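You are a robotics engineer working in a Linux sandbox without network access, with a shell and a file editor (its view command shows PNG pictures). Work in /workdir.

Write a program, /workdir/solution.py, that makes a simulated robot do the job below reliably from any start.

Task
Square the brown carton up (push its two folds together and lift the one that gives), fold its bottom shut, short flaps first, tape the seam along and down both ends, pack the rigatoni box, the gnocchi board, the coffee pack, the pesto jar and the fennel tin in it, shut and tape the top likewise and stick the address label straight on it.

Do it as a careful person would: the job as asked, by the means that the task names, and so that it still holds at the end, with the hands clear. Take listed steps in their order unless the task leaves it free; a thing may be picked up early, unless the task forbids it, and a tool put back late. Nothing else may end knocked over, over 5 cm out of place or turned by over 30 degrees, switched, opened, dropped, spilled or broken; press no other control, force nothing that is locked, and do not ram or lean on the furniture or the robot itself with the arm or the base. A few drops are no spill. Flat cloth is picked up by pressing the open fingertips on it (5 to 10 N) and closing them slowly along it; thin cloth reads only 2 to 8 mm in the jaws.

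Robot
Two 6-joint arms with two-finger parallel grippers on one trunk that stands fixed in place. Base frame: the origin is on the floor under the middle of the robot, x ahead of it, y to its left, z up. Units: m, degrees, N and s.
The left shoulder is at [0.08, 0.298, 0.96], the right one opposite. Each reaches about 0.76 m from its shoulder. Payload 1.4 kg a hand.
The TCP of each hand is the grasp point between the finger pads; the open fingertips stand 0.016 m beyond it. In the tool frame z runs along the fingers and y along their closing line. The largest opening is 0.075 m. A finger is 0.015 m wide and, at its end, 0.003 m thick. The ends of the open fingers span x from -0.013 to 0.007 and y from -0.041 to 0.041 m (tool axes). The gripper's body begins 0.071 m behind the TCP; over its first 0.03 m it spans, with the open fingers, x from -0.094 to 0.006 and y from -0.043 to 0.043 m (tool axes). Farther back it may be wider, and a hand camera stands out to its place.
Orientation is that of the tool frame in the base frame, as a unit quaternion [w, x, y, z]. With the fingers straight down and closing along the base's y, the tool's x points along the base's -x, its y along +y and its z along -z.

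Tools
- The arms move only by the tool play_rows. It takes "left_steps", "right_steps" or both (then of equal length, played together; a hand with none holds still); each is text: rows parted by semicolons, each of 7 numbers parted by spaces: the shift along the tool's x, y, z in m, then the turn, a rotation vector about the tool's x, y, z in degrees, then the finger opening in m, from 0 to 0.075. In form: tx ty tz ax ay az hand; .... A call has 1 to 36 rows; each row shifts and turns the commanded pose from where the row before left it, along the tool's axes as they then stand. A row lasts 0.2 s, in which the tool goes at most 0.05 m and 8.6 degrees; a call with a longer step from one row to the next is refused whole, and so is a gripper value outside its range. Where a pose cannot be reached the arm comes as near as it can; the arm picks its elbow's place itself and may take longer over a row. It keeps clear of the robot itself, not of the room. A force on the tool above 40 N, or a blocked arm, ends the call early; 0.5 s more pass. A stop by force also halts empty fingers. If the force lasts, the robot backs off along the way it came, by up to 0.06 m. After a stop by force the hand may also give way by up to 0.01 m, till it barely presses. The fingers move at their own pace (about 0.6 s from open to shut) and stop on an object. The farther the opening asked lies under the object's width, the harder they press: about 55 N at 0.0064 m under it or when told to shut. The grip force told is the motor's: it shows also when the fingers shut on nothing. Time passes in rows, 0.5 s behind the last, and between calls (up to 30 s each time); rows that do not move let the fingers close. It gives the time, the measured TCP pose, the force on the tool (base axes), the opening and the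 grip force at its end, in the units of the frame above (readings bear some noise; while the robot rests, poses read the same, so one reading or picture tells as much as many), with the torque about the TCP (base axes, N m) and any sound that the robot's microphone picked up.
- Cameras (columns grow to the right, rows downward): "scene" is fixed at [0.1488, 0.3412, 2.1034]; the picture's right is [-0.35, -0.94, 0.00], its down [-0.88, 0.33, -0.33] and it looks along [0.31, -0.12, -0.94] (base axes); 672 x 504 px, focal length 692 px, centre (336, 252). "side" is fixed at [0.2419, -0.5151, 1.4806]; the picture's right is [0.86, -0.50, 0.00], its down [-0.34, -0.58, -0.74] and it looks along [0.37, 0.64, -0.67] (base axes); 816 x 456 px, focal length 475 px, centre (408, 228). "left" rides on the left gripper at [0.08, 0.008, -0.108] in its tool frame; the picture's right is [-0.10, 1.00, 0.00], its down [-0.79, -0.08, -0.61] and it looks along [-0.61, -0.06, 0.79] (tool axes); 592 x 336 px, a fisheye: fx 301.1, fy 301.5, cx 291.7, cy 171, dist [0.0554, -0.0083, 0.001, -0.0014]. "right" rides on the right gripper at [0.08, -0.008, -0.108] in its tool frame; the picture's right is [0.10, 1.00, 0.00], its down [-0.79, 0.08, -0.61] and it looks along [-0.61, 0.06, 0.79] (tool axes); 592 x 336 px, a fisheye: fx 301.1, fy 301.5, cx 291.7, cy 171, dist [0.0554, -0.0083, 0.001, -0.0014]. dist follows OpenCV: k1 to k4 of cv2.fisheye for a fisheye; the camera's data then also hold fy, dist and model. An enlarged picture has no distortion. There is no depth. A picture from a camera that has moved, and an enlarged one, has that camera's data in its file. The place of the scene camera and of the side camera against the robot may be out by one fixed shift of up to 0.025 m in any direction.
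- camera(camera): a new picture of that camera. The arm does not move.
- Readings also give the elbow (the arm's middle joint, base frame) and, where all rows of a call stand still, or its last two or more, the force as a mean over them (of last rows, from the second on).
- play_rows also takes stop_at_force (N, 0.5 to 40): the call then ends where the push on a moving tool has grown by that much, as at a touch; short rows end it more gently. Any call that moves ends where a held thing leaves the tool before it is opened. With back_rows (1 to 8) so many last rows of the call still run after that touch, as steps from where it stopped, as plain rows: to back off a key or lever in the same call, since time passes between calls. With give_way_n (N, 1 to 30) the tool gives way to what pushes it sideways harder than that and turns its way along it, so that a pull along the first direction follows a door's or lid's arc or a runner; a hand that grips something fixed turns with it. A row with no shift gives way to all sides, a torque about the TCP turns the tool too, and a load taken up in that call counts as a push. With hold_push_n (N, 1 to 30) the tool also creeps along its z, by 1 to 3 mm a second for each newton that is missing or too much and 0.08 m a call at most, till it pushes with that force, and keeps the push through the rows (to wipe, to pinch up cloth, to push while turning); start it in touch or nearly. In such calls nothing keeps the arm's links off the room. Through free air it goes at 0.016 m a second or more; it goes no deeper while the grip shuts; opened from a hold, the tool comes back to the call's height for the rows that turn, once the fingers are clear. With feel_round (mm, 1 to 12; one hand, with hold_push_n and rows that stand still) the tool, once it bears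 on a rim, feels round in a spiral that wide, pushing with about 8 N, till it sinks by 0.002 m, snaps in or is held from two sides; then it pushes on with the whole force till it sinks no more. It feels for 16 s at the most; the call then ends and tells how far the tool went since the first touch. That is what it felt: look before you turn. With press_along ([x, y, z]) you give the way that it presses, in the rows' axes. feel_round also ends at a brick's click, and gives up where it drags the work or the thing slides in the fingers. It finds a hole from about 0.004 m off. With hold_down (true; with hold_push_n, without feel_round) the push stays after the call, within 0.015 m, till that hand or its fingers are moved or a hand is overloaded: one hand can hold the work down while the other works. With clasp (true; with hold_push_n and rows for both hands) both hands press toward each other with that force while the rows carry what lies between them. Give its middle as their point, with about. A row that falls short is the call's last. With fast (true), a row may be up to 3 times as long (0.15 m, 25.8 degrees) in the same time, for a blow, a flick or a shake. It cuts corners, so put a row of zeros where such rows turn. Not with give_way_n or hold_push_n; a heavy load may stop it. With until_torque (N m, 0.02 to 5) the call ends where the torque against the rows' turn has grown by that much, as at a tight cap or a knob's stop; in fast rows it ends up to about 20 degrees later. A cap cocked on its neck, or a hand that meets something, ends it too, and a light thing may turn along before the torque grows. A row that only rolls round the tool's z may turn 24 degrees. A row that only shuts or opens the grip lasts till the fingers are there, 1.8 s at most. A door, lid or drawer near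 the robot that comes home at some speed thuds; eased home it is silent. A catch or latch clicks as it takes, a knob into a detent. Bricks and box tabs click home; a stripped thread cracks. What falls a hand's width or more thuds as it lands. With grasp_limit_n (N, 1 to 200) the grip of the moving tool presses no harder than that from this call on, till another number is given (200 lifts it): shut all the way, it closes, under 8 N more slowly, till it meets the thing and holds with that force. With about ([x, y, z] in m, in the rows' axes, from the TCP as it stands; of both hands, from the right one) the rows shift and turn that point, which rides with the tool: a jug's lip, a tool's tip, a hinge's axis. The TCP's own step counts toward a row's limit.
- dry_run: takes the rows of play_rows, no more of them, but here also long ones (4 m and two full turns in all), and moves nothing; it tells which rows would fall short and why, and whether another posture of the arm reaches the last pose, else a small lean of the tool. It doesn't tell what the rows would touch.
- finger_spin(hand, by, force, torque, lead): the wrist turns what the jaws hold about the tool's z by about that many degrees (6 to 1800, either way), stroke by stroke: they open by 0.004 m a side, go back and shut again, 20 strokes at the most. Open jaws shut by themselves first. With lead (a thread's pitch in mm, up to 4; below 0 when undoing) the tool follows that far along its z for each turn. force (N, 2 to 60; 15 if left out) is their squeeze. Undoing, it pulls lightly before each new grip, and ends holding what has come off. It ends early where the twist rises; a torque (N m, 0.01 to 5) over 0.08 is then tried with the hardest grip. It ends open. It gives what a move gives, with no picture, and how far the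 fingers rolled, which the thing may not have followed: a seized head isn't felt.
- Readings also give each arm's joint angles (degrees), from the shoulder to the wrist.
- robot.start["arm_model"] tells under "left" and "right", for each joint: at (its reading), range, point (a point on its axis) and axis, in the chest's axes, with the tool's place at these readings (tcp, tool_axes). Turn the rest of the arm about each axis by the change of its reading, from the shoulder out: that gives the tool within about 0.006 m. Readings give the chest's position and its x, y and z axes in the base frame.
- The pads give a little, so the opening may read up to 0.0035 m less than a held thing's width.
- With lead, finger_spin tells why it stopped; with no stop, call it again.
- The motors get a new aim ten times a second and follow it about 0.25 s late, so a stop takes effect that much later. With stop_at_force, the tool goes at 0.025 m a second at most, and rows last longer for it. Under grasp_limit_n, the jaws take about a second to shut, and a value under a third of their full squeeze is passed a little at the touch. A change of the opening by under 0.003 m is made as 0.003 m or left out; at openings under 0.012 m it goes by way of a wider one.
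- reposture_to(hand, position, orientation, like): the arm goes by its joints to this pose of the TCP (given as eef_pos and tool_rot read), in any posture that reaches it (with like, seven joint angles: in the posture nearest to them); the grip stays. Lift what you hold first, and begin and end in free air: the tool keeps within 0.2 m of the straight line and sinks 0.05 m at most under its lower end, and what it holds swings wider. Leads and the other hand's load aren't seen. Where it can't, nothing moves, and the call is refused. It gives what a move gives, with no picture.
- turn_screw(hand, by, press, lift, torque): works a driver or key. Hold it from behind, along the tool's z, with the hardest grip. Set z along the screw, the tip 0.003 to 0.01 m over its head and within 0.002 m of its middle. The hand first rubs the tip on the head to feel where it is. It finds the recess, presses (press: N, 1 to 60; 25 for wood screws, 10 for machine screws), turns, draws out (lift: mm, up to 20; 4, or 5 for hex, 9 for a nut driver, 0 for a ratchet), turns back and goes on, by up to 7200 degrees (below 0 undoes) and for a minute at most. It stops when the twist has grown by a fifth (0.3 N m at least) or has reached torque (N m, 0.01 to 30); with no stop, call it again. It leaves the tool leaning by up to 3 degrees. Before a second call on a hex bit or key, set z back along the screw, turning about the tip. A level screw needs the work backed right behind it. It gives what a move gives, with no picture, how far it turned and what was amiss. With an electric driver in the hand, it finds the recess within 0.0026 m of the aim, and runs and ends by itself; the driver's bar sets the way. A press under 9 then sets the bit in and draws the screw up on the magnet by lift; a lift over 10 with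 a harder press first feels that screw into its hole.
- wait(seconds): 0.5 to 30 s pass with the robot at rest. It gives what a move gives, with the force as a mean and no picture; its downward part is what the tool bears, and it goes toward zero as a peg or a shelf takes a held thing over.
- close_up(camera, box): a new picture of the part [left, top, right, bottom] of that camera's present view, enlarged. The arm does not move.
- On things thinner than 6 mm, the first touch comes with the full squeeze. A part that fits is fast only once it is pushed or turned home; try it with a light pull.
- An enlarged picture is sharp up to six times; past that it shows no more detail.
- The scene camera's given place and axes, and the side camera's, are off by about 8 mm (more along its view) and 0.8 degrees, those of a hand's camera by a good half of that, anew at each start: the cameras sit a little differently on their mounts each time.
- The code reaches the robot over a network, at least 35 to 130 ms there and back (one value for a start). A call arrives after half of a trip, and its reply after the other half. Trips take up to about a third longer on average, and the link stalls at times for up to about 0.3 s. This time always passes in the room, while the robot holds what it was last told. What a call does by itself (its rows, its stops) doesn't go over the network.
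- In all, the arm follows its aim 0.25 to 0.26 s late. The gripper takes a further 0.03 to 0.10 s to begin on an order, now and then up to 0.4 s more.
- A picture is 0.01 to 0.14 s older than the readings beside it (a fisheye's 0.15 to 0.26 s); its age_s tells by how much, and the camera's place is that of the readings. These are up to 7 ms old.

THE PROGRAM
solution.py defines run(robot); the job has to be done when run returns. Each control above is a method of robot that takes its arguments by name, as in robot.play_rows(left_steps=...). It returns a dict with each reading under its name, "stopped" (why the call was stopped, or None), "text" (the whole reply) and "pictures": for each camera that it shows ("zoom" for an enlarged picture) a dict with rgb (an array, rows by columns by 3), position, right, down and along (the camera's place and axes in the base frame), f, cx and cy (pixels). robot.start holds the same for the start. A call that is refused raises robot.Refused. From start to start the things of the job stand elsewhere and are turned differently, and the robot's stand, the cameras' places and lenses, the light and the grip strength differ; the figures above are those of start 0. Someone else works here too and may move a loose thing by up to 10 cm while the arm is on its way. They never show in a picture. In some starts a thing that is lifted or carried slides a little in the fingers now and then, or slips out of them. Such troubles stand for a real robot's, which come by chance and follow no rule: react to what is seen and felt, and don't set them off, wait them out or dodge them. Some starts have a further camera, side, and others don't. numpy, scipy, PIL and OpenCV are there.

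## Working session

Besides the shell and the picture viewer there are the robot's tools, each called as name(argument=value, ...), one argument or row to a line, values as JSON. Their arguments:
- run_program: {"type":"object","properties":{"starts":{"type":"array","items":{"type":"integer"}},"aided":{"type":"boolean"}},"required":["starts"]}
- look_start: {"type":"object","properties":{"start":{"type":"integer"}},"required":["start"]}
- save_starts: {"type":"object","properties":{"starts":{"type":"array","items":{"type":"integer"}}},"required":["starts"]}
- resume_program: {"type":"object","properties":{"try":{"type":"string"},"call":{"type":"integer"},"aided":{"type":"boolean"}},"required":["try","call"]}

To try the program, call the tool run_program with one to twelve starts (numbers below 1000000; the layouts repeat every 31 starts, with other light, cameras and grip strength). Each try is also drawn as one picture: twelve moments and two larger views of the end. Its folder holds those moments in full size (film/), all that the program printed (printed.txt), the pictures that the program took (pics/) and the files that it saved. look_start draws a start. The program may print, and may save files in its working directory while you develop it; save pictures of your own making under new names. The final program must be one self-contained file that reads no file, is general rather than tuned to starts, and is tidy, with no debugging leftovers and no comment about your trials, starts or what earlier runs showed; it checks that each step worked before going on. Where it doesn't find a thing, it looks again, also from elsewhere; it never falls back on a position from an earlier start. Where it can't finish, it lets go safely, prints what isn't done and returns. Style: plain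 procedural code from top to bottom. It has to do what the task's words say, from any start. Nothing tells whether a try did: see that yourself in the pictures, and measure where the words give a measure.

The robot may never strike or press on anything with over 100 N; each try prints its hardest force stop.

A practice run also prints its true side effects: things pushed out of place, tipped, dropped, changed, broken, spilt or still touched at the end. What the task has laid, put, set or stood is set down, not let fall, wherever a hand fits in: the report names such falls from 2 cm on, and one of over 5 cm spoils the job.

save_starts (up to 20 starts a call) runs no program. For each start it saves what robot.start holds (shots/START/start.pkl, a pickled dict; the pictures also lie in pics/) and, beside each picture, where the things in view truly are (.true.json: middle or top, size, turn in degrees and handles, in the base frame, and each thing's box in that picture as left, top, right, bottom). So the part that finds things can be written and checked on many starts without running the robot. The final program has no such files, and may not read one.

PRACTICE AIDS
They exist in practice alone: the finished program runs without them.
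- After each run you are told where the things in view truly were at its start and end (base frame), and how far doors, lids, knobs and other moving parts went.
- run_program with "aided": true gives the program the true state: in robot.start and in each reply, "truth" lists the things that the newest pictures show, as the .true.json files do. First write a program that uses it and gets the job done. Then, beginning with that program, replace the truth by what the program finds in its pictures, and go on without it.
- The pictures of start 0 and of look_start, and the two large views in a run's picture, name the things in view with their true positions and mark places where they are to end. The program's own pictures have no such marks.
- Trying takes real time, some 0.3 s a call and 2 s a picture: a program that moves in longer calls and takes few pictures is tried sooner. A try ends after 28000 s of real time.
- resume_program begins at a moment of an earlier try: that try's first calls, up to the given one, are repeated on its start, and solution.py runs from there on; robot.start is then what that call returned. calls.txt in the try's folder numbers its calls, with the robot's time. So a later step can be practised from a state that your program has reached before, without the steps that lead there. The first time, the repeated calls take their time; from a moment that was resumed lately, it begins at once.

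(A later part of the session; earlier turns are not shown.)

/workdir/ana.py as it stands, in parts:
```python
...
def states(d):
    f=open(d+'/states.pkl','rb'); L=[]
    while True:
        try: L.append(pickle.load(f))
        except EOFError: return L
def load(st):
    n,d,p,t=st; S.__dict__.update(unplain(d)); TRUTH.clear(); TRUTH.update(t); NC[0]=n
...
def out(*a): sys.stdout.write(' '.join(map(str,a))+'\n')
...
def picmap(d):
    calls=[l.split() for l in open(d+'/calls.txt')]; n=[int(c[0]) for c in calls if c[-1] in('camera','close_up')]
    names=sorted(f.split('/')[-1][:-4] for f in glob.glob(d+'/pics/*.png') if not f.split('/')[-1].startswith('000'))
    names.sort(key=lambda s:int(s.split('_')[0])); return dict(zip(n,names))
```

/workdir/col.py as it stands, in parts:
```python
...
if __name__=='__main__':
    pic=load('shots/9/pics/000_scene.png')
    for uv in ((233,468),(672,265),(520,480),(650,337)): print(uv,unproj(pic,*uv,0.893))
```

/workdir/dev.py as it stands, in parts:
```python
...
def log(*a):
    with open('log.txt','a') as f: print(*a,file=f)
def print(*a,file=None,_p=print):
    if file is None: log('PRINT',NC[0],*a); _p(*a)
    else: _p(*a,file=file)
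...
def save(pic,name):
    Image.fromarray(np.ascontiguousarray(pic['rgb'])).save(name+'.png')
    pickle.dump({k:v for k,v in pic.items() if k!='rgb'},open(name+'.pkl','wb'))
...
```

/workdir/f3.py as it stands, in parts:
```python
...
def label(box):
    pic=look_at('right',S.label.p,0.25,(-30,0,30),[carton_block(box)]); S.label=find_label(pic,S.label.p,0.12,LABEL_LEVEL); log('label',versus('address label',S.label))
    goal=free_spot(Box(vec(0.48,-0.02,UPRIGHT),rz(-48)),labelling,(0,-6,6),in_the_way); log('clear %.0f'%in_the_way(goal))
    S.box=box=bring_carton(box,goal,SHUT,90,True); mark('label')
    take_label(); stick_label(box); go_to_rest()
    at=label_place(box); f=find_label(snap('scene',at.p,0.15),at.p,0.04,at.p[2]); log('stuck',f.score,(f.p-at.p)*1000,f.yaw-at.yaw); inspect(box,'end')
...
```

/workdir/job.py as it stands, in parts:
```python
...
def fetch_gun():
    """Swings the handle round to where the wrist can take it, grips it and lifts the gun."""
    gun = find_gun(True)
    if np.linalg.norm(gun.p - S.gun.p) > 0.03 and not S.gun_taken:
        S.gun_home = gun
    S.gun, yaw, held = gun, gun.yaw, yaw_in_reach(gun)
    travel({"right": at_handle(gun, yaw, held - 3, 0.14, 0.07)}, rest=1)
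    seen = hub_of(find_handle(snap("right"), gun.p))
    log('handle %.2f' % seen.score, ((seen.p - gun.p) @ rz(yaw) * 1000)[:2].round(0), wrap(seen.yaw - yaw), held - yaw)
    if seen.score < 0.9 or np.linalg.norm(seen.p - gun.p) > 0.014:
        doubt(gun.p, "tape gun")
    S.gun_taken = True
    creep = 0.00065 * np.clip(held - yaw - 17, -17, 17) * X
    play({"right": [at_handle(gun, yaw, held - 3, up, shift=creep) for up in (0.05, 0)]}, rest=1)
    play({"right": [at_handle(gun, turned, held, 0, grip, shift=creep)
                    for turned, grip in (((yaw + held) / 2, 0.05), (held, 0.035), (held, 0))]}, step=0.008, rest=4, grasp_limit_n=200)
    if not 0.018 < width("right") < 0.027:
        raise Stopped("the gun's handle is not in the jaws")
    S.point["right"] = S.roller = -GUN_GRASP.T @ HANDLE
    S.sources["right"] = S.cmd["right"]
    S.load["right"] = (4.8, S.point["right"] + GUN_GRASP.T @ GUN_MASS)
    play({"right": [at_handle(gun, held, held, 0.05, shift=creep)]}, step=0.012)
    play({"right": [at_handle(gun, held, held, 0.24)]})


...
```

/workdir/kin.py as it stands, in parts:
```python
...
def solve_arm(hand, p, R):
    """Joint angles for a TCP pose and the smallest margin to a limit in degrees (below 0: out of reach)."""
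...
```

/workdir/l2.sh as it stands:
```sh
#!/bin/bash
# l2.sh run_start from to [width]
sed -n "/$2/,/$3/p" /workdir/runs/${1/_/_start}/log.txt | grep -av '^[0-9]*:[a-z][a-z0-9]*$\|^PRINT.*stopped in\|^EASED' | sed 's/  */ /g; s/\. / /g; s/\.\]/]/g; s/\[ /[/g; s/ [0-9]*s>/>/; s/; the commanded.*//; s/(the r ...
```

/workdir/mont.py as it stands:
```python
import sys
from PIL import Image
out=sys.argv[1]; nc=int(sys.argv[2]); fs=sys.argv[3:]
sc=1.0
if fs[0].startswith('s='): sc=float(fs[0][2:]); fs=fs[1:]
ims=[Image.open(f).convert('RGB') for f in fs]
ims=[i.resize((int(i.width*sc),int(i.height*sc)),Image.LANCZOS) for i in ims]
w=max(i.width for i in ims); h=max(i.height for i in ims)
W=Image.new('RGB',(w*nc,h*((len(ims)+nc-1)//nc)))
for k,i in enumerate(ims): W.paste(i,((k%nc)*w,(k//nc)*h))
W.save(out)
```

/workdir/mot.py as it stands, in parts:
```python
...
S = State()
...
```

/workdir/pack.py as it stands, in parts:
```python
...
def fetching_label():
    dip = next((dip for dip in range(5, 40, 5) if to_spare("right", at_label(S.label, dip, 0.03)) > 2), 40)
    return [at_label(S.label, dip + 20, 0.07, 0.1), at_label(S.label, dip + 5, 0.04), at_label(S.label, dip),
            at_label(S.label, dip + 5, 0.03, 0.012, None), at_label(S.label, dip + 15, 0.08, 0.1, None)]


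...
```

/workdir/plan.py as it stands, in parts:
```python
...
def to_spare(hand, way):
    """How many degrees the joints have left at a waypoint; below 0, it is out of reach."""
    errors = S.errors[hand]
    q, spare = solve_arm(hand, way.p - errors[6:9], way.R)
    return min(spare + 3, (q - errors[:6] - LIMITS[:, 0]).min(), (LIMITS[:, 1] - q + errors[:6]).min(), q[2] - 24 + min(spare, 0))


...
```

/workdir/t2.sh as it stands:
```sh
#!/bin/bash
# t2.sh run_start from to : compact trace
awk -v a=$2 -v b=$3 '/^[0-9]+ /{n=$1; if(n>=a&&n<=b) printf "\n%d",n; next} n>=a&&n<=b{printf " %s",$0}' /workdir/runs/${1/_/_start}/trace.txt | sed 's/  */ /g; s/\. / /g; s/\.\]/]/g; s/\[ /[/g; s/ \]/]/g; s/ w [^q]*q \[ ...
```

View /workdir/v/m.png

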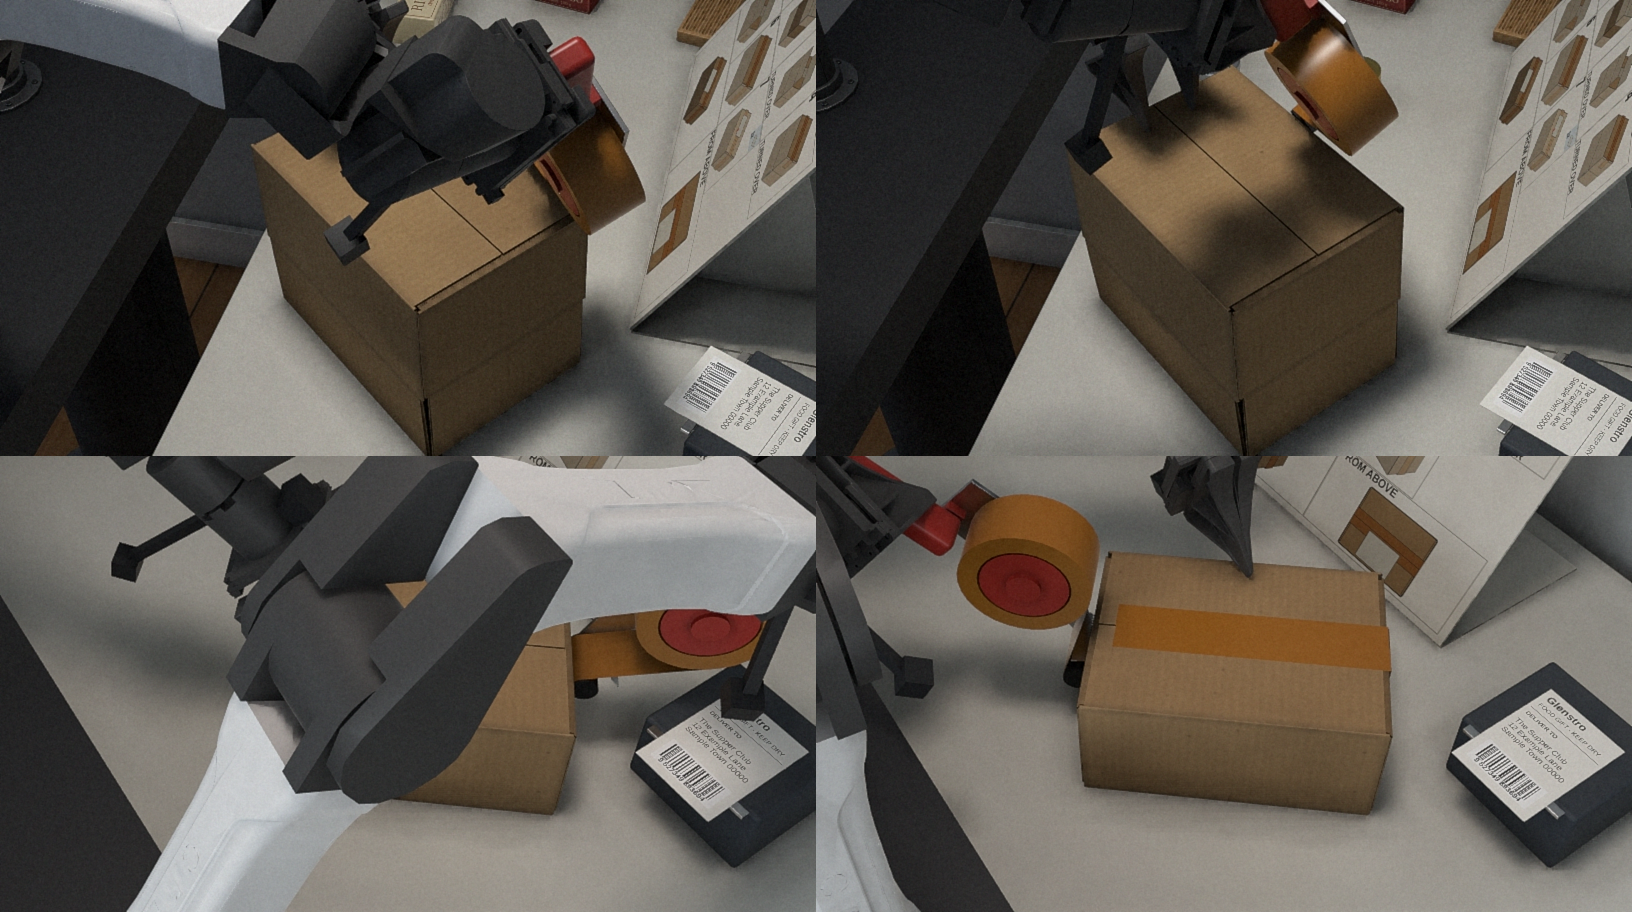

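```bash
cd /workdir && cat > tsnd.py <<'E'
import sys,glob,re
for d in sorted(glob.glob('runs/%s_*'%sys.argv[1])):
    T=open(d+'/trace.txt').read(); B=re.split(r'\n(?=\d+ \w+ t=)',T); L=open(d+'/log.txt').read()
    st=[i for i,b in enumerate(B) if re.search(r'l cmd.*ff \[ *[2-5]\. +-[2-5]\. +-20\.\].*\n *r cmd',b)]
    edges=re.findall(r'edge (-?\d+)',L); sunk=re.findall(r'sunk (-?\d+)',L); marks=re.findall(r'marks (.*)',L); hs=re.findall(r'handle \S+ (.*)',L)
    for k,i in enumerate(st):
        s=''
        for b in B[i:i+34]:
            if 'play_rows' not in b.split('\n')[0]: continue
            if '\n    r cmd' not in b: s+='|'; continue
            m=re.search(r'heard: ([a-z, ]*)',b); h=m.group(1) if m else ''
            s+='S' if 'snap' in h else 'r' if 'rip' in h else '.'
        e=re.search(r'r cmd.*?err \[(.*?)\] rot \[(.*?)\].* w (\S+)',B[i+2])
        print(d[9:],B[i].split()[0],s[:27].ljust(27),edges[k:k+1],sunk[k:k+1],re.sub(' +',' ',e.group(2)) if e else '',e.group(3) if e else '')
E
python3 tsnd.py 062; grep -h -o 'heard: [a-z, ]*' runs/062_*/trace.txt | sort | uniq -c; grep -i -h 'tape' runs/062_start57/printed.txt | head; grep -n 'heard' runs/062_start57/calls.txt | head -3
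```

```text
start33 164 ..rr..r..rr|rrrr||..r.r.S.| ['12'] ['-2']  1. -0. 1. 0.0220
start33 491 rSrr..r..rr|r.rr||r.r.r.S.| ['12'] ['0']  1. -1. 1. 0.0220
start49 175 ..rrrrr.rrr|rrr.||r.r.r.S.| ['11'] ['-8']  1. -1. 0. 0.0218
start49 490 r.Srr.r..rr|rrrr||..S.r.S.| ['9'] ['-6']  1. -0. 1. 0.0220
start51 165 ..rr..r..rr|rrrr||..rrr.S.| ['14'] ['-1'] 1. 0. 0. 0.0219
start51 448 r.Srr.rrrrr|r.r.||r.r.r.S.| ['13'] ['-4'] 1. 0. 0. 0.0219
start52 161 .rrrr.r..rr|rrrr||..r.r.S.| ['6'] ['5']  1. -1. 1. 0.0218
start52 461 SSrr..r..rr|rrrr||..r.r.S.| ['8'] ['6']  1. -1. 1. 0.0218
start54 174 ..rrr.r..rr|rrrr||..r.r.S.| ['10'] ['0']  1. -0. 0. 0.0221
start54 505 r.Srr.r..rr|rrrr||..r.r.S.| ['13'] ['-3']  1. -1. 1. 0.0221
start56 175 ..rrr.r.rrr|rrrr||r.r.r.S.| ['9'] ['-8']  1. -0. 0. 0.0218
start56 501 r.Srr.r.rrr|rrrr||..r...S.| ['10'] ['-6']  0. -1. 0. 0.0218
start57 195 ......r...S|rrrr||..r.r.S.| ['10'] ['-2']  1. -0. 0. 0.0218
start58 156 ...........|....||......... ['118'] ['14']  2. 3. -2. 0.0218
start58 243 ..r.r.r..rr|rrrr||..r.r.S.| ['10'] ['-4']  1. -1. 1. 0.0218
start58 657 rSrr..rr.rr|rrrr||..r.r.S.| ['10'] ['-1']  1. -0. 1. 0.0218
start60 163 ..rr..r..rr|rrrr||..r.r.S.| ['7'] ['-4']  1. -1. 0. 0.0220
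start60 486 r.Srr.r.rrr|rrrr||..r..rS.| ['8'] ['-12']  1. -0. 0. 0.0220
start61 194 .rrr..r..rr|rrrr||..r.r.S.| ['16'] ['1']  1. -1. 1. 0.0220
    206 heard: rip
      9 heard: rip, rip
      1 heard: rip, snap, rip, snap, rip
     16 heard: snap
     10 heard: snap, rip
      2 heard: snap, rip, snap
      1 heard: thud
```

```bash
cd /workdir && ls runs/062_start57/*.png | tr '\n' ' '; python3 mont.py v/m.png 3 s=0.8 runs/062_start57/p198_wall.png runs/062_start57/p206_half.png runs/062_start57/p2*_down.png runs/062_start57/bare*_s.png runs/062_start57/bare*_r.png  runs/062_start57/bare*_l.png; grep -A3 '^\(195\|196\|198\|203\|205\|206\) ' runs/062_start57/trace.txt | grep ' r cmd' | sed 's/  */ /g' | cut -c1-200;  grep -A3 '^\(174\|175\|177\|182\|184\|185\) ' runs/062_start54/trace.txt | grep ' r cmd' | sed 's/  */ /g' | cut -c1-200
```

```text
runs/062_start57/bare251_l.png runs/062_start57/bare251_r.png runs/062_start57/bare251_s.png runs/062_start57/film.png runs/062_start57/p054_slid.png runs/062_start57/p075_slid.png runs/062_start57/p119_hang.png runs/062_start57/p198_wall.png runs/062_start57/p206_half.png runs/062_start57/p220_down.png  r cmd [ 0.528 -0.2 0.875] err [-3. 7. 5.] rot [1. 1. 0.] ff [-7. 6. 0.] F [ 0. -3. -6.] w 0.0218 q [-9.2, 32.3, 0.0, 68.7, 31.8, 32.3, -17.5]
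 r cmd [ 0.523 -0.195 0.884] err [ 1. 4. -0.] rot [ 1. -0. 0.] ff [-8. 5. -1.] F [ 4. -6. -8.] w 0.0218 q [-9.0, 30.9, 0.0, 70.0, 31.1, 32.6, -17.4]
 r cmd [ 0.521 -0.194 0.905] err [2. 4. 0.] rot [ 1. -0. 0.] ff [-9. 3. 1.] F [ 6. -6. -7.] w 0.0218 q [-8.8, 31.0, 0.0, 64.8, 35.9, 33.0, -17.2]
 r cmd [ 0.52 -0.194 0.923] err [3. 4. 4.] rot [ 1. -1. 0.] ff [-9. 4. 1.] F [-2. -2. -8.] w 0.0218 q [-8.8, 31.5, 0.0, 59.1, 40.7, 33.0, -17.1]
 r cmd [ 0.498 -0.176 0.951] err [-1. 2. 2.] rot [1. 0. 0.] ff [-0. 0. -8.] F [ 4. -2. 8.] w 0.0218 q [-5.1, 20.6, 0.0, 68.0, 39.5, 38.0, -17.5]
 r cmd [ 0.481 -0.162 0.952] err [11. -3. 0.] rot [-0. -2. 0.] ff [-0. 0. -8.] F [ 4. -1. 6.] w 0.0218 q [-3.3, 16.2, 0.0, 74.1, 35.6, 39.9, -17.2]
 r cmd [ 0.446 -0.133 0.951] err [1. 1. 0.] rot [ 0. -0. 0.] ff [-1. -0. -8.] F [-5. 1. -0.] w 0.0218 q [1.1, 7.4, 0.0, 85.4, 31.7, 43.4, -12.9]
 r cmd [ 0.411 -0.105 0.951] err [ 1. -2. -0.] rot [-0. -0. 0.] ff [-2. -1. -8.] F [ 5. -1. 7.] w 0.0218 q [6.0, -0.4, 0.0, 94.1, 28.4, 47.7, -10.0]
 r cmd [ 0.523 -0.198 0.875] err [-2. 9. 1.] rot [1. 1. 0.] ff [-7. 6. 0.] F [12. -6. -2.] w 0.0218 q [-7.6, 29.1, 0.0, 74.1, 24.4, 32.5, -15.7]
 r cmd [ 0.518 -0.193 0.884] err [1. 5. 1.] rot [ 1. -0. 0.] ff [-9. 4. 1.] F [13. -6. -2.] w 0.0221 q [-7.3, 27.6, 0.0, 74.0, 25.5, 32.7, -15.9]
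 r cmd [ 0.516 -0.192 0.905] err [3. 4. 1.] rot [ 1. -0. 0.] ff [-9. 4. 1.] F [ 5. -5. -7.] w 0.0221 q [-7.2, 27.7, 0.0, 69.4, 29.8, 32.8, -15.9]
 r cmd [ 0.515 -0.191 0.923] err [4. 5. 3.] rot [ 1. -1. 0.] ff [-9. 4. 1.] F [-2. -3. -8.] w 0.0221 q [-7.2, 28.2, 0.0, 64.1, 34.3, 32.8, -15.9]
 r cmd [ 0.494 -0.174 0.951] err [ 0. 1. -0.] rot [ 0. 0. -0.] ff [-1. -0. -8.] F [ 4. -3. 8.] w 0.0218 q [-3.3, 17.7, 0.0, 71.6, 34.3, 38.4, -16.5]
 r cmd [ 0.476 -0.16 0.951] err [12. -6. -0.] rot [-1. -2. -0.] ff [-1. -1. -8.] F [ 4. -2. 9.] w 0.0218 q [-1.7, 13.2, 0.0, 77.6, 30.5, 40.4, -16.4]
 r cmd [ 0.441 -0.131 0.951] err [1. 2. 0.] rot [ 1. -0. 0.] ff [-2. -1. -8.] F [-2. 0. 2.] w 0.0218 q [3.0, 4.6, 0.0, 88.6, 26.2, 43.5, -11.2]
 r cmd [ 0.406 -0.103 0.951] err [4. 2. 0.] rot [ 0. -0. 0.] ff [-2. -2. -8.] F [4. 0. 8.] w 0.0218 q [8.4, -2.8, 0.0, 97.0, 22.4, 48.4, -7.9]
```

View /workdir/v/m.png

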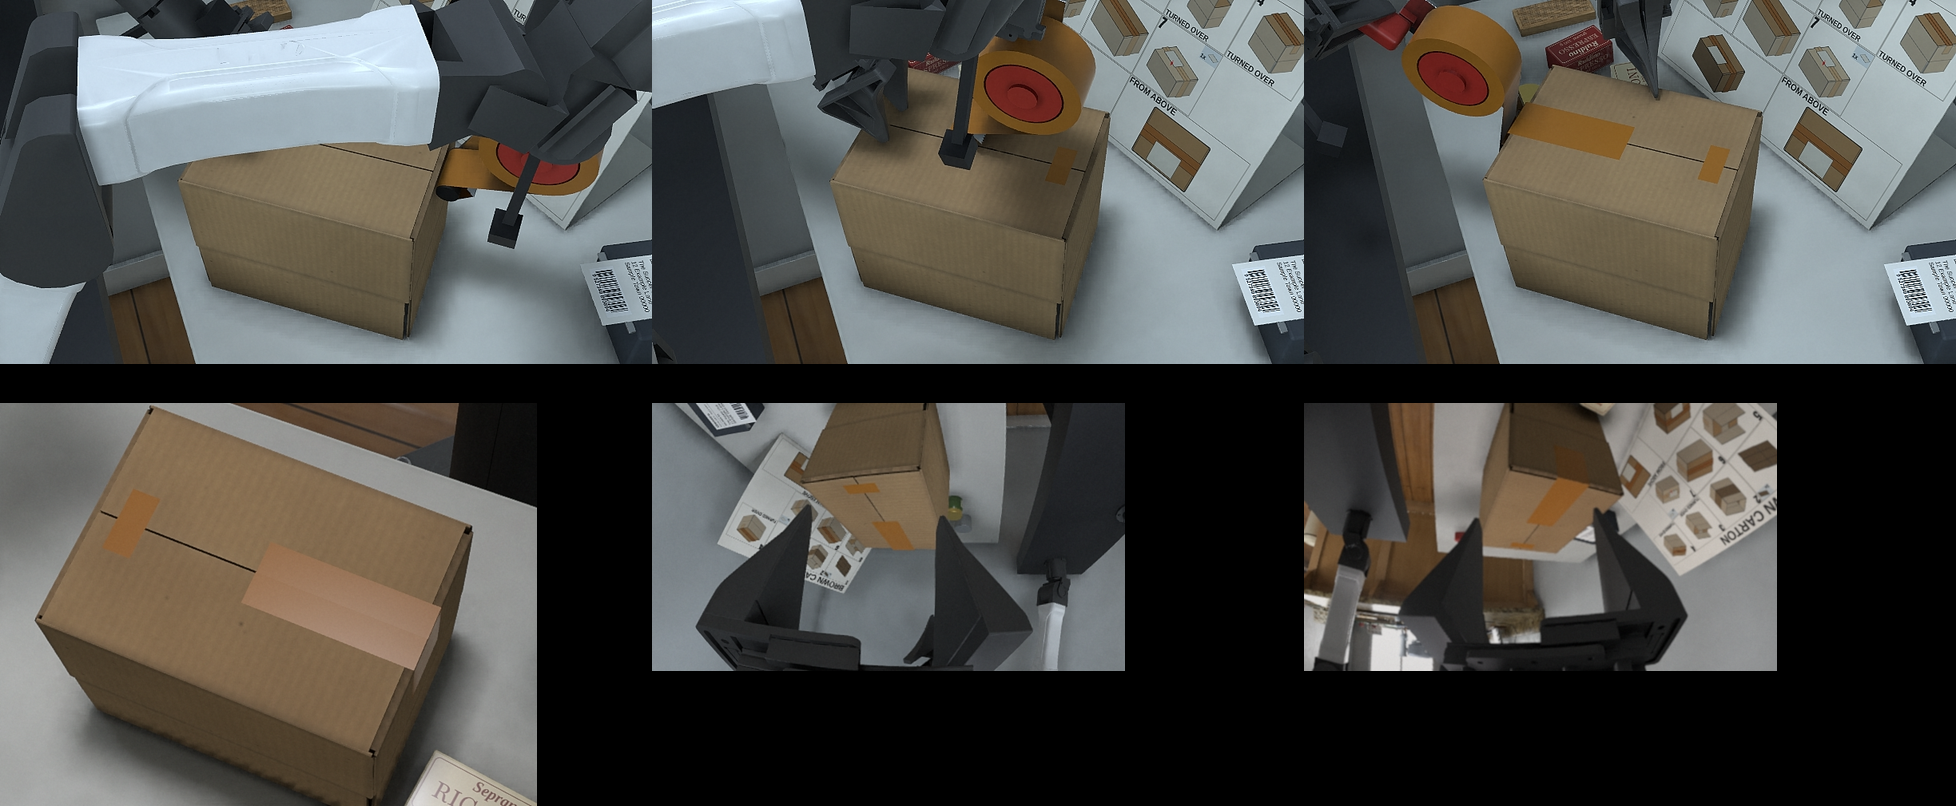

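```bash
cd /workdir && export OMP_NUM_THREADS=1 OPENBLAS_NUM_THREADS=1 && cat > t.py <<'E'
exec(open('ana.py').read())
import re
for d in sorted(glob.glob('runs/06[0-2]_*')):
    L=open(d+'/log.txt').read()
    m=re.search(r'<label (\d+)',L)
    if not m: continue
    n=int(m.group(1)); load([s for s in states(d) if s[0]<=n+1][-1])
    B=re.split(r'\n(?=\d+ \w+ t=)',open(d+'/trace.txt').read())
    k=[i for i in range(n,n+9) if 'grasp_limit' in B[i]]
    if not k: out(d,'none'); continue
    e=re.search(r'r cmd (\[.*?\]) err (\[.*?\]) rot (\[.*?\]).* w (\S+) q (.*)',B[k[0]])
    W=fetching_label()
    out(d[5:],S.label.p[:2].round(2),'%.0f'%S.label.yaw,'dip %.0f'%np.degrees(np.arcsin(-W[2].R[2,2])),[int(to_spare('right',w)) for w in W],re.sub(' +',' ',e.group(2)+e.group(3)),e.group(4),solve_arm('right',*W[2][:2])[0].round(0),re.findall(r'label w (\S+)',L),re.findall(r'stuck.*',L))
E
python3 t.py; ./t2.sh 062_49 616 624 190;  ./t2.sh 062_58 $(grep -a -o '<label [0-9]*' runs/062_start58/log.txt | head -1 | cut -c8-) 900 190 | head -8; ./l2.sh 062_58 '<s8' END 700
```

```text
060_start22 [ 0.72 -0.2 ] -35 dip 5 [-14, 8, 19, 9, -11] [-0. -0. 1.][ 0. -0. -0.] 0.0000 [ 24.  71.  86. -57. 149.  98.] ['0.0'] ['stuck 1.95 [ -1. -21.   0.] -0.7']
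060_start28 [ 0.73 -0.22] 4 dip 5 [29, 12, 12, 16, 29] [-1. -2. 2.][-0. -0. -0.] 0.0002 [  4.  67. 101. -73.  90.  90.] ['0.0002'] ['stuck 1.41 [-11. -64.   0.] -4.5']
061_start1 [ 0.73 -0.32] -17 dip 5 [15, 15, 14, 18, 16] [ 0. -1. 1.][ 0. -0. -0.] 0.0001 [  1.  66. 104. -74. 108.  92.] ['0.0001'] ['stuck 1.94 [6. 2. 0.] 0.1']
061_start10 [ 0.81 -0.19] -27 dip 5 [-1, 14, 20, 14, 2] [ 0. -0. 3.][ 0. -1. -0.] 0.0000 [ 18.  82.  60. -45. 135.  95.] ['0.0'] ['stuck 1.89 [-5.  4.  0.] 0.4']
062_start33 [ 0.73 -0.21] 33 dip 5 [46, 35, 30, 35, 43] [-1. -2. -0.][-0. -0. 0.] 0.0004 [ -8.  74.  80. -57.  49.  86.] ['0.0004'] ['stuck 1.95 [-2. -2.  0.] -0.3']
062_start49 [ 0.59 -0.31] 0 dip 20 [33, 17, 13, 22, 26] [-15. -11. -20.][-2. 2. 0.] 0.0000 [ -9.  43. 141. -74.  82.  87.] ['0.0', '0.0', '0.0', '0.0'] ['stuck 0.60 [21. 62.  0.] -0.7']
062_start51 [ 0.72 -0.28] 31 dip 5 [45, 36, 31, 38, 41] [ 1. -3. 3.][ 0. -0. 0.] 0.0003 [-15.  74.  80. -56.  44.  85.] ['0.0003'] ['stuck 1.95 [-3. -1.  0.] 0.5']
062_start52 [ 0.7  -0.32] -3 dip 10 [30, 11, 10, 15, 30] [3. 0. 5.][ 0. -1. -0.] 0.0003 [ -6.  60. 112. -72.  87.  89.] ['0.0003'] ['stuck 1.93 [2. 1. 0.] 0.1']
062_start54 [ 0.67 -0.32] 17 dip 5 [44, 14, 11, 17, 41] [ 1. 1. 11.][-0. -3. 0.] 0.0000 [-18.  64. 108. -76.  55.  87.] ['0.0'] ['stuck 1.95 [-5.  8.  0.] -0.1']
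062_start56 [ 0.8  -0.26] 24 dip 5 [48, 37, 34, 37, 45] [-4. 3. 3.][-0. -0. -0.] 0.0000 [ -9.  83.  58. -45.  57.  87.] ['0.0'] ['stuck 1.95 [-2.  5.  0.] 0.0']
062_start58 [ 0.77 -0.28] -45 dip 5 [-15, 8, 20, 9, -11] [ 5. 10. 0.][ 0. -0. 1.] 0.0034 [ 16.  79.  67. -45. 150.  99.] ['0.0034', '0.0037', '0.0034', '0.0037'] ['stuck 0.52 [ 71. -39.   0.] -19.4']
062_start60 [ 0.68 -0.29] -9 dip 10 [21, 11, 9, 15, 22] [-1. -0. 4.][ 0. -1. -0.] 0.0000 [  1.  58. 118. -76. 100.  92.] ['0.0'] ['stuck 1.96 [-5. 10.  0.] -0.5']
616 r [.471 -.305 .915] e [-12 -8 -19] ff [0 0 0] F [-4 1 0]
617 r [.501 -.305 .815] e [-16 -12 -21] ff [0 0 0] F [0 0 3]
619 r [.541 -.305 .815] e [-15 -12 -19] ff [0 0 0] F [-2 0 6]
620 r [.541 -.305 .815] e [-15 -11 -20] ff [0 0 0] F [-1 0 1]
621 r [.461 -.305 .915] e [-11 -9 -20] ff [0 0 0] F [0 0 -3]
624 l [.36 .162 .969] e [0 2 0] ff [0 0 0] F [-1 0 0]
734 r [.687 -.202 .915] e [4 1 5] ff [0 0 0] F [-7 -3 -1]
735 r [.708 -.224 .815] e [6 4 9] ff [0 0 0] F [-7 -1 4]
737 r [.737 -.252 .815] e [4 10 10] ff [0 0 0] F [-15 4 5]
738 r [.737 -.252 .815] e [5 10 0] ff [0 0 0] F [-13 3 3]
739 r [.708 -.224 .815] e [6 1 1] ff [0 0 0] F [6 1 -4]
741 l [.32 .21 .969] e [3 -2 0] ff [0 0 0] F [1 0 0]
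742 l [.309 .238 1.05] e [3 -2 0] ff [0 0 0] F [-3 -1 -3]
743 r [.708 -.224 .815] e [6 1 1] ff [0 0 0] F [3 1 -2]
<s8 715>|label add 1.72 e[3 -0] 89|L722 45,4/-3 s0.80|L733 40,0/-25 s0.66|<label 733>|still 1.73 0|label w 0.00|PRINT 739 the jaws have caught the label's feeder|label add 1.73 e[2 -0] -90|L751 39,0/-26 s0.75|<label 751>|still 1.73 0|label w 0.00|PRINT 757 the jaws have caught the label's feeder|label add 1.74 e[2 -0] -90|L769 39,0/-26 s0.77|<label 769>|still 1.74 0|label w 0.00|PRINT 775 the jaws have caught the label's feeder|label add 1.75 e[2 -0] -90|L787 39,0/-26 s0.79|L798 41,3/-16 s0.72|<label 798>|still 1.75 0|label w 0.00|PRINT 804 the jaws have caught the label's feeder|L813 41,3/-17 s0.73|stuck 0.52 [71 -39 0] -19.4|PRINT 818 Not done (the label is not seen straight on the carton)
```

```bash
cd /workdir && grep -A3 '^573 ' runs/062_start49/trace.txt | tail -2 | cut -c150-700; ./t2.sh 062_49 575 592 150 | grep ' r \['| cut -c1-150 | head -8; python3 - <<'E'
exec(open('/workdir/ana.py').read())
M=picmap('runs/062_start58'); out({k:v for k,v in M.items() if 730<k<742})
import os
os.system('python3 mont.py v/m.png 2 s=1.3 runs/062_start58/pics/%s.png runs/062_start58/pics/%s.png'%(M[736],M[716 if 716 in M else 717]))
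E
```

```text
w the measured one ['stopped in row 13 (left hand): the force on the tool passed its limit at 44 N (the readings are from after the stop); the commanded pose is now the measured one']

578 r [.542 -.474 .789] e [-15 -11 -16] ff [0 0 0] F [0 1 -1]
579 r [.542 -.474 .769] e [-9 -9 1] ff [0 0 0] F [0 -1 2]
580 r [.35 -.505 .75] e [-19 -12 -8] ff [0 0 0] F [0 1 1]
581 r [.319 -.523 1.01] e [-6 -7 -7] ff [0 0 0] F [-2 2 -3]
582 l [.176 .284 .99] e [1 1 0] ff [0 0 0] F [0 -2 2] r [.176 -.284 .99] e [-5 -4 -5] ff [0 0 0] F [2 0 3]
585 r [.347 -.47 .967] e [-9 -5 -9] ff [0 0 0] F [3 0 2]
587 l [.36 .113 .969] e [-2 1 -1] ff [0 0 0] F [-3 3 -3] r [.36 -.307 .969] e [-9 -7 -14] ff [0 0 0] F [4 -2 1]
591 l [.309 .006 .914] e [0 -1 1] ff [0 0 0] F [0 -2 2] r [.574 -.207 .914] e [-9 -11 -29] ff [0 0 0] F [7 -2 -1]
{731: '777_zoom', 732: '778_left', 733: '779_right', 736: '782_zoom'}
```

View /workdir/v/m.png

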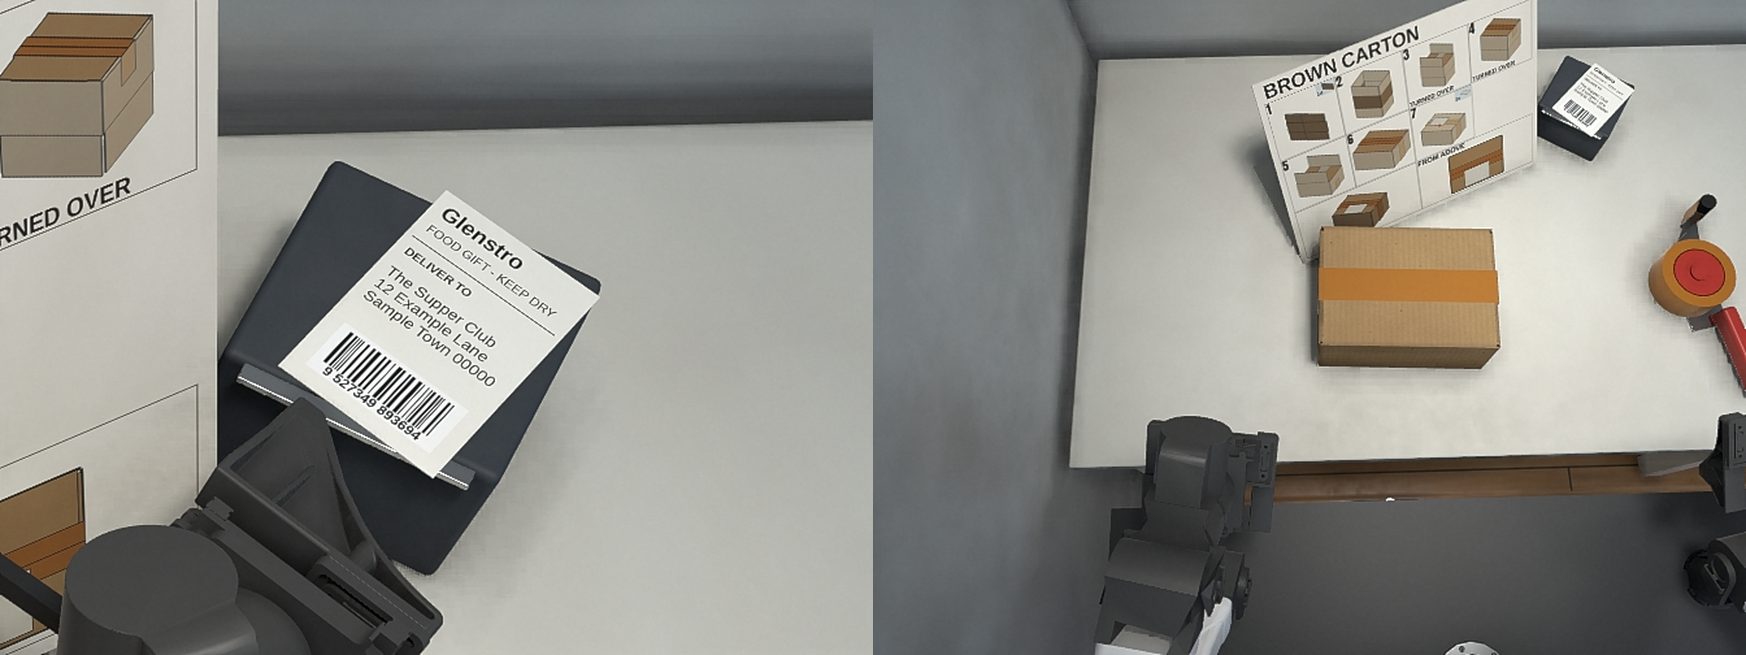

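```bash
cd /workdir && python3 - <<'E'
exec(open('/workdir/ana.py').read())
d='runs/062_start58'; M=picmap(d)
import os
sc=[(k,v) for k,v in M.items() if v.endswith('scene')]
out([k for k,v in sc])
ims=[]
for k,v in [(0,'000_scene')]+sc[:14]+sc[-7:-4]:
    im=Image.open(d+'/pics/'+v+'.png').convert('RGB').crop((470,20,630,160)).resize((320,280)); a=np.array(im); cv2.putText(a,str(k),(5,20),0,0.7,(255,0,0),2); ims.append(a)
Image.fromarray(np.vstack([np.hstack(ims[i:i+6]) for i in (0,6,12)])).save('v/m.png')
E
```

```text
[2, 49, 50, 140, 201, 206, 220, 227, 280, 338, 353, 366, 381, 394, 409, 422, 437, 450, 475, 495, 524, 549, 642, 694, 717, 746, 764, 782]
```

View /workdir/v/m.png

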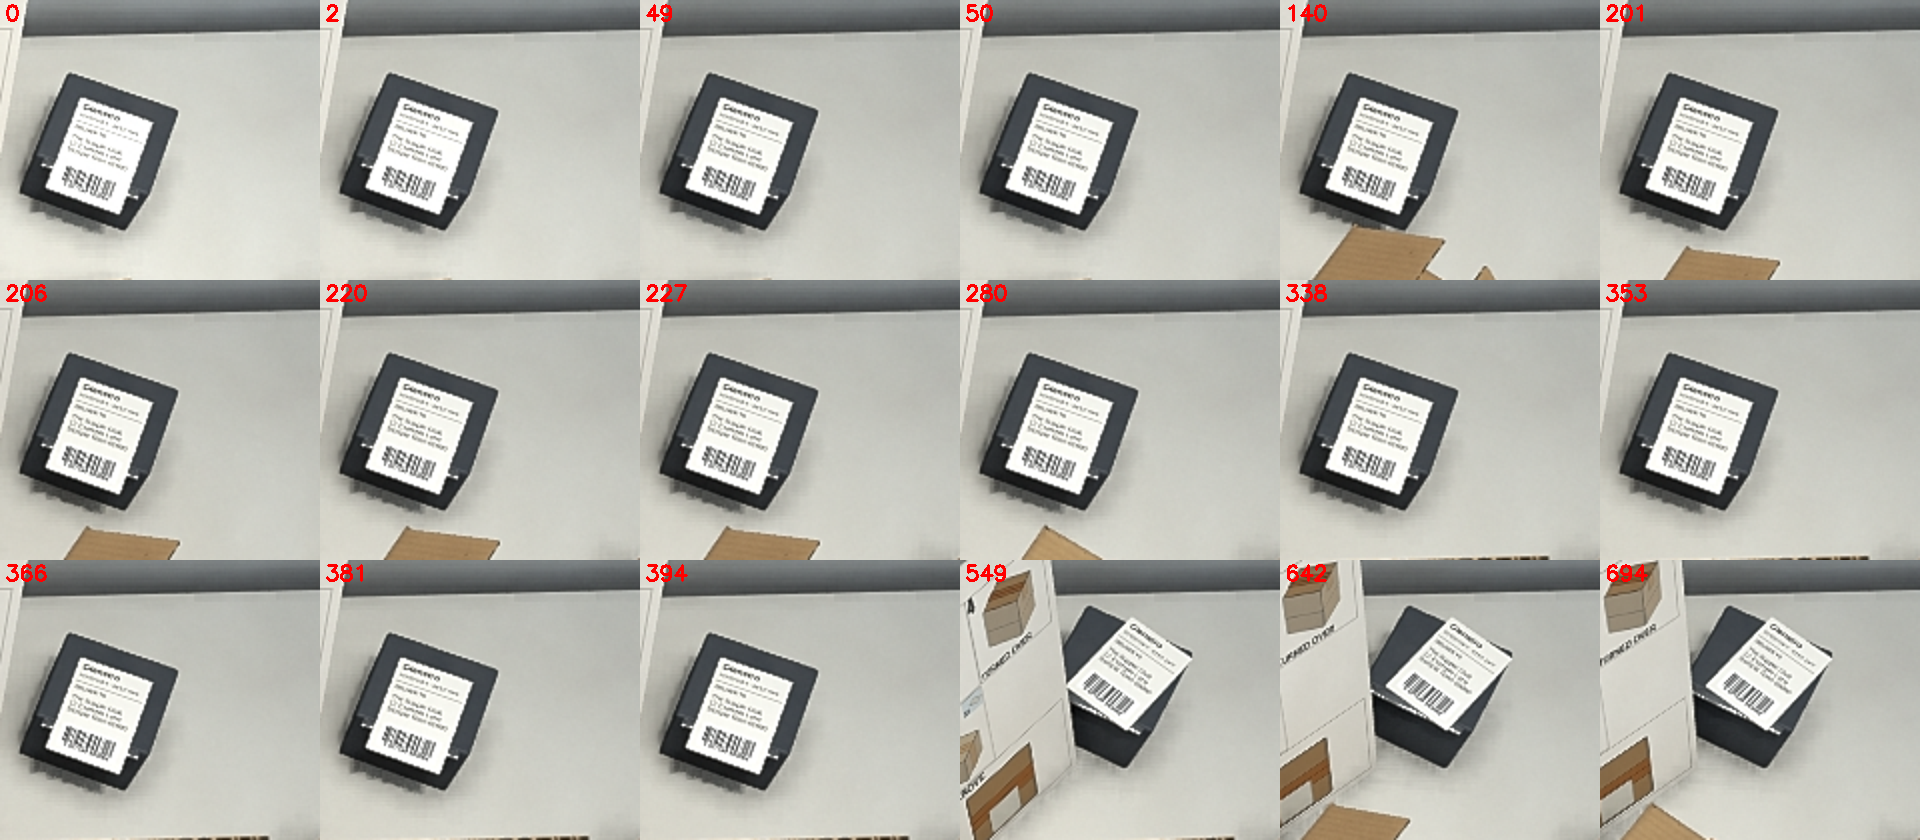

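```bash
cd /workdir && ./l2.sh 062_58 '<s5' '<s6' 1300; python3 - <<'E'
exec(open('/workdir/ana.py').read())
d='runs/062_start58'; M=picmap(d)
import os
os.system('python3 mont.py v/m.png 3 s=0.9 '+' '.join('%s/pics/%s.png'%(d,M[k]) for k in (338,437,450,475,495,524)))
E
ls runs/062_start58/p[45]*png
```

```text
<s5 336>|rig 1.10 e[0 1] -1 |r fen 1.6/10/-1|in [-0 0 -3]|rig 1.10 e[1 1] -1 |l rig 1.3/3/-0|r rig 1.1/11/2|in [-1 2 -3]|l cof 1.5/-2/2|r cof 1.2/2/2|in [1 1 -2]|l pes 1.7/-3/0|r pes 1.6/1/-3|in [0 -0 -2]|l gno 1.2/17/-2|L455 41,-19/-1 s0.70 off [-19 -23]|L466 43,-17/1 s0.66|r gno 1.1/-4/-20|PRINT 470 the gnocchi board moved|l gno 1.4/1/-1|!! 484 row 4 (left): F 40 N |485:STOP bbf=90 lbf=90|L500 41,-19/-0 s0.71 off [-16 -18]|L511 43,-17/1 s0.64|l gno 1.4/1/-1|L529 41,-19/-0 s0.75 off [-15 -16]|L540 43,-17/2 s0.61|r gno 1.2/10/22|PRINT 544 the gnocchi board moved|r gno 1.3/2/2|in [3 -2 5]|L566 42,-18/2 s0.70|<s6 566>
runs/062_start58/p484_STOP.png
runs/062_start58/p584_spread.png
```

View /workdir/v/m.png

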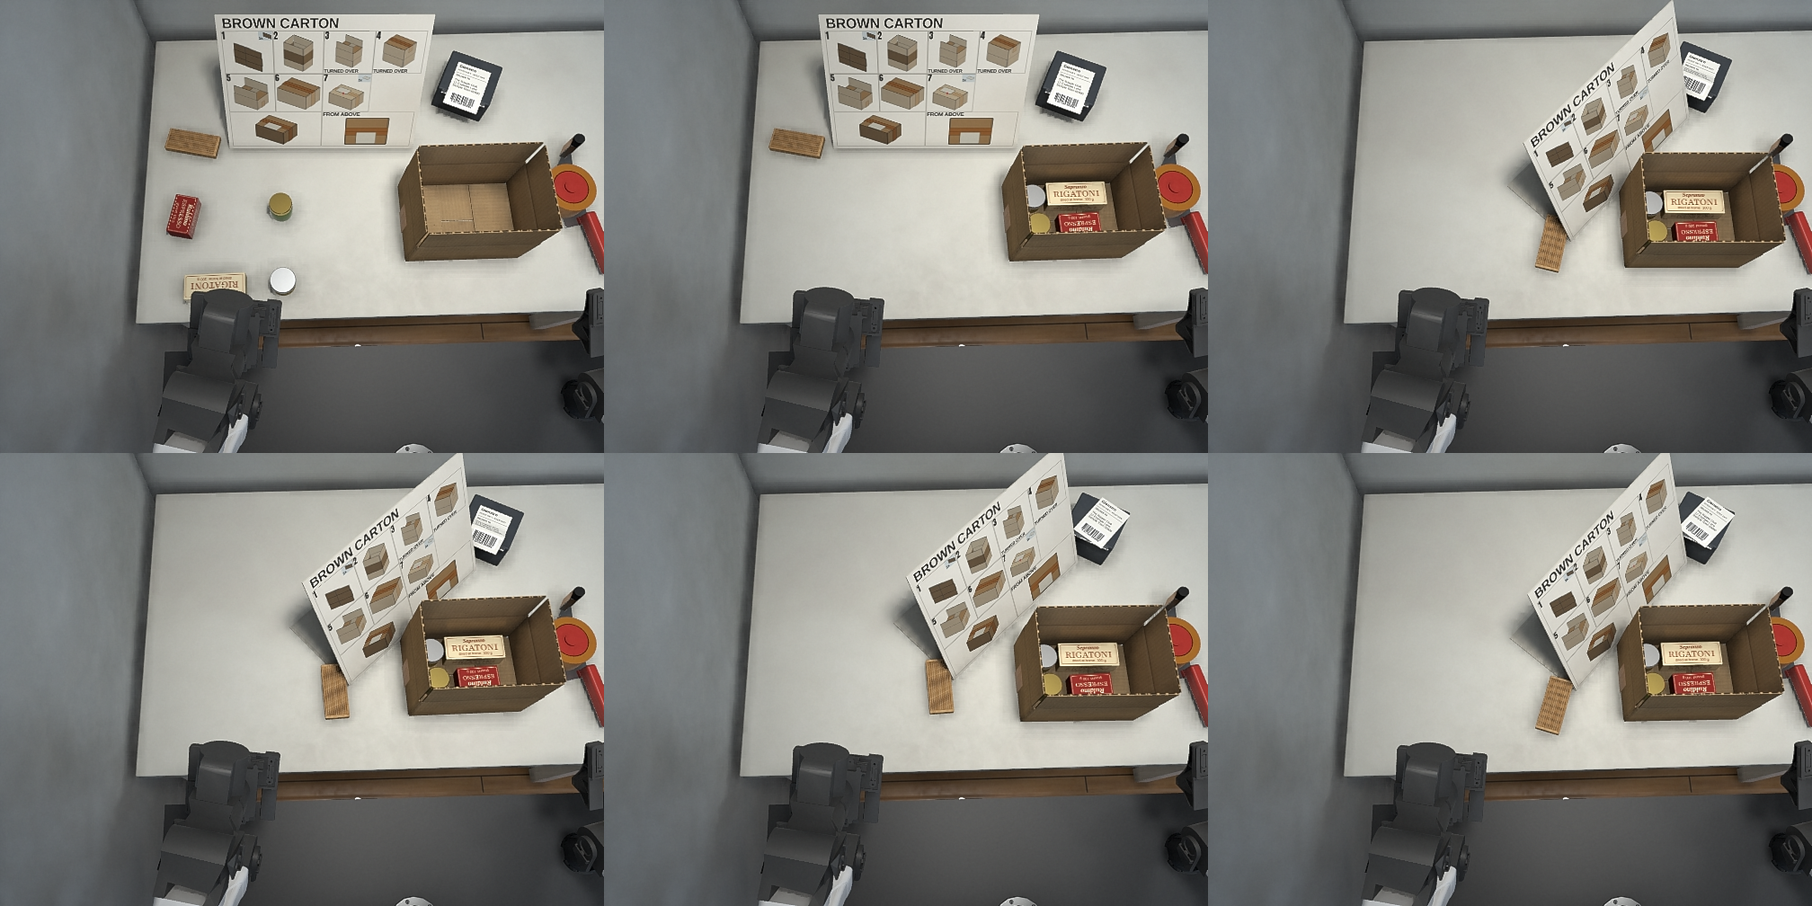

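```bash
cd /workdir && ls shots | sort -n | tr '\n' ' '; ls shots/9 shots/9/*/ 2>/dev/null | head -20; cat lay.py | head -30; python3 - <<'E'
import json,glob
f=glob.glob('/workdir/shots/9/**/*scene.true.json',recursive=True)[0]
j=json.load(open(f)); j=j if isinstance(j,list) else j.get('things',j)
print([t['name'] for t in j]); print([t for t in j if 'sheet' in t['name'] or 'leaf' in t['name'] or 'card' in t['name']])
E
./t2.sh 062_58 438 450 150
```

```text
0 1 2 3 4 5 6 7 8 9 10 11 12 13 14 15 16 17 18 19 20 21 22 23 24 25 26 27 28 29 30 shots/9:
pics
start.pkl

shots/9/pics/:
000_left.json
000_left.png
000_left.true.json
000_right.json
000_right.png
000_right.true.json
000_scene.json
000_scene.png
000_scene.true.json
000_side.json
000_side.png
000_side.true.json
from util import *
def things(n):
    f=glob.glob('shots/%d/pics/*.true.json'%n); T={}
    for x in f: T.update({t['name']:t for t in json.load(open(x))['things']})
    if 'brown carton' not in T and 'brown carton inside' in T:
        t=T['brown carton inside']; T['brown carton']={'centre':vec(*t['top'][:2],0.742)+rz(t['yaw']+90)@vec(0.05,0,0),'yaw':t['yaw'],'guess':1}
    return T
def corners(c,yaw,a0,a1,b0,b1):
    R=rz(yaw)[:2,:2]; return np.array([np.array(c[:2])+R@v for v in [(a0,b0),(a1,b0),(a1,b1),(a0,b1)]])

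def draw(n,sc=300):
    T=things(n); W,H=int(1.3*sc),int(0.85*sc); im=np.full((H,W,3),255,np.uint8)
    px=lambda P: np.round(np.stack([(0.6-P[...,1])*sc,(0.95-P[...,0])*sc],-1)).astype(np.int32)
    for x in np.arange(0.2,0.91,0.1): cv2.line(im,tuple(px(vec(x,0.6))),tuple(px(vec(x,-0.7))),(225,225,225))
    for y in np.arange(-0.6,0.61,0.1): cv2.line(im,tuple(px(vec(0.1,y))),tuple(px(vec(0.95,y))),(225,225,225) if abs(y)>0.01 else (150,150,150))
    c=T['brown carton']; cv2.fillPoly(im,[px(corners(c['centre'],c['yaw'],-0.12,0.29,-0.142,0.142))],(210,170,120))
    for g in GOODS:
        if g not in T: continue
        t=T[g]; s=t['size']; cv2.fillPoly(im,[px(corners(t['centre'],t['yaw'],-s[0]/2,s[0]/2,-s[1]/2,s[1]/2))],(0,130,0))
    for g,col in (('red tape gun',(220,0,0)),('address label',(0,0,0))):
        if g not in T: continue
        t=T[g]; s=t['size']; cv2.polylines(im,[px(corners(t['centre'],t['yaw'],-s[0]/2,s[0]/2,-s[1]/2,s[1]/2))],True,col,2)
    cv2.putText(im,str(n),(5,20),0,0.7,(0,0,255),2)
    return im
if __name__=='__main__':
    ims=[draw(n,240) for n in range(31)]; ims+= [np.zeros_like(ims[0])]*4
    wr('v/m.png',np.vstack([np.hstack(ims[5*i:5*i+5]) for i in range(7)]))
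['brown carton', 'rigatoni box', 'brown carton inside', 'gnocchi board', 'coffee pack', 'pesto jar', 'fennel tin', 'address label', 'red tape gun', 'brown carton right bottom flap', 'brown carton back bottom flap', 'brown carton left bottom flap', 'brown carton right wall', 'brown carton left wall', 'brown carton back wall', 'brown carton front bottom flap']
[]
439 l [.621 .396 .908] e [2 -1 4] ff [0 0 0] F [-9 0 0]
440 l [.621 .396 .811] e [2 -1 7] ff [0 0 0] F [1 0 2]
442 l [.639 .427 .751] e [2 1 5] ff [0 0 0] F [-8 -1 0]
443 l [.639 .427 .751] e [2 2 1] ff [0 0 0] F [1 0 0]
444 l [.639 .427 .781] e [3 1 2] ff [0 0 0] F [9 1 -3]
445 l [.39 .058 .76] e [-1 29 -2] ff [0 0 0] F [-8 11 10]
446 l [.39 .058 .742] e [2 26 4] ff [0 0 0] F [-10 10 26]
447 l [.39 .058 .742] e [6 25 4] ff [0 0 0] F [-3 8 22]
448 l [.362 .069 .914] e [4 1 -1] ff [0 0 0] F [0 0 -3]
449 l [.176 .284 .99] e [6 -2 1] ff [0 0 0] F [0 -1 3]
```

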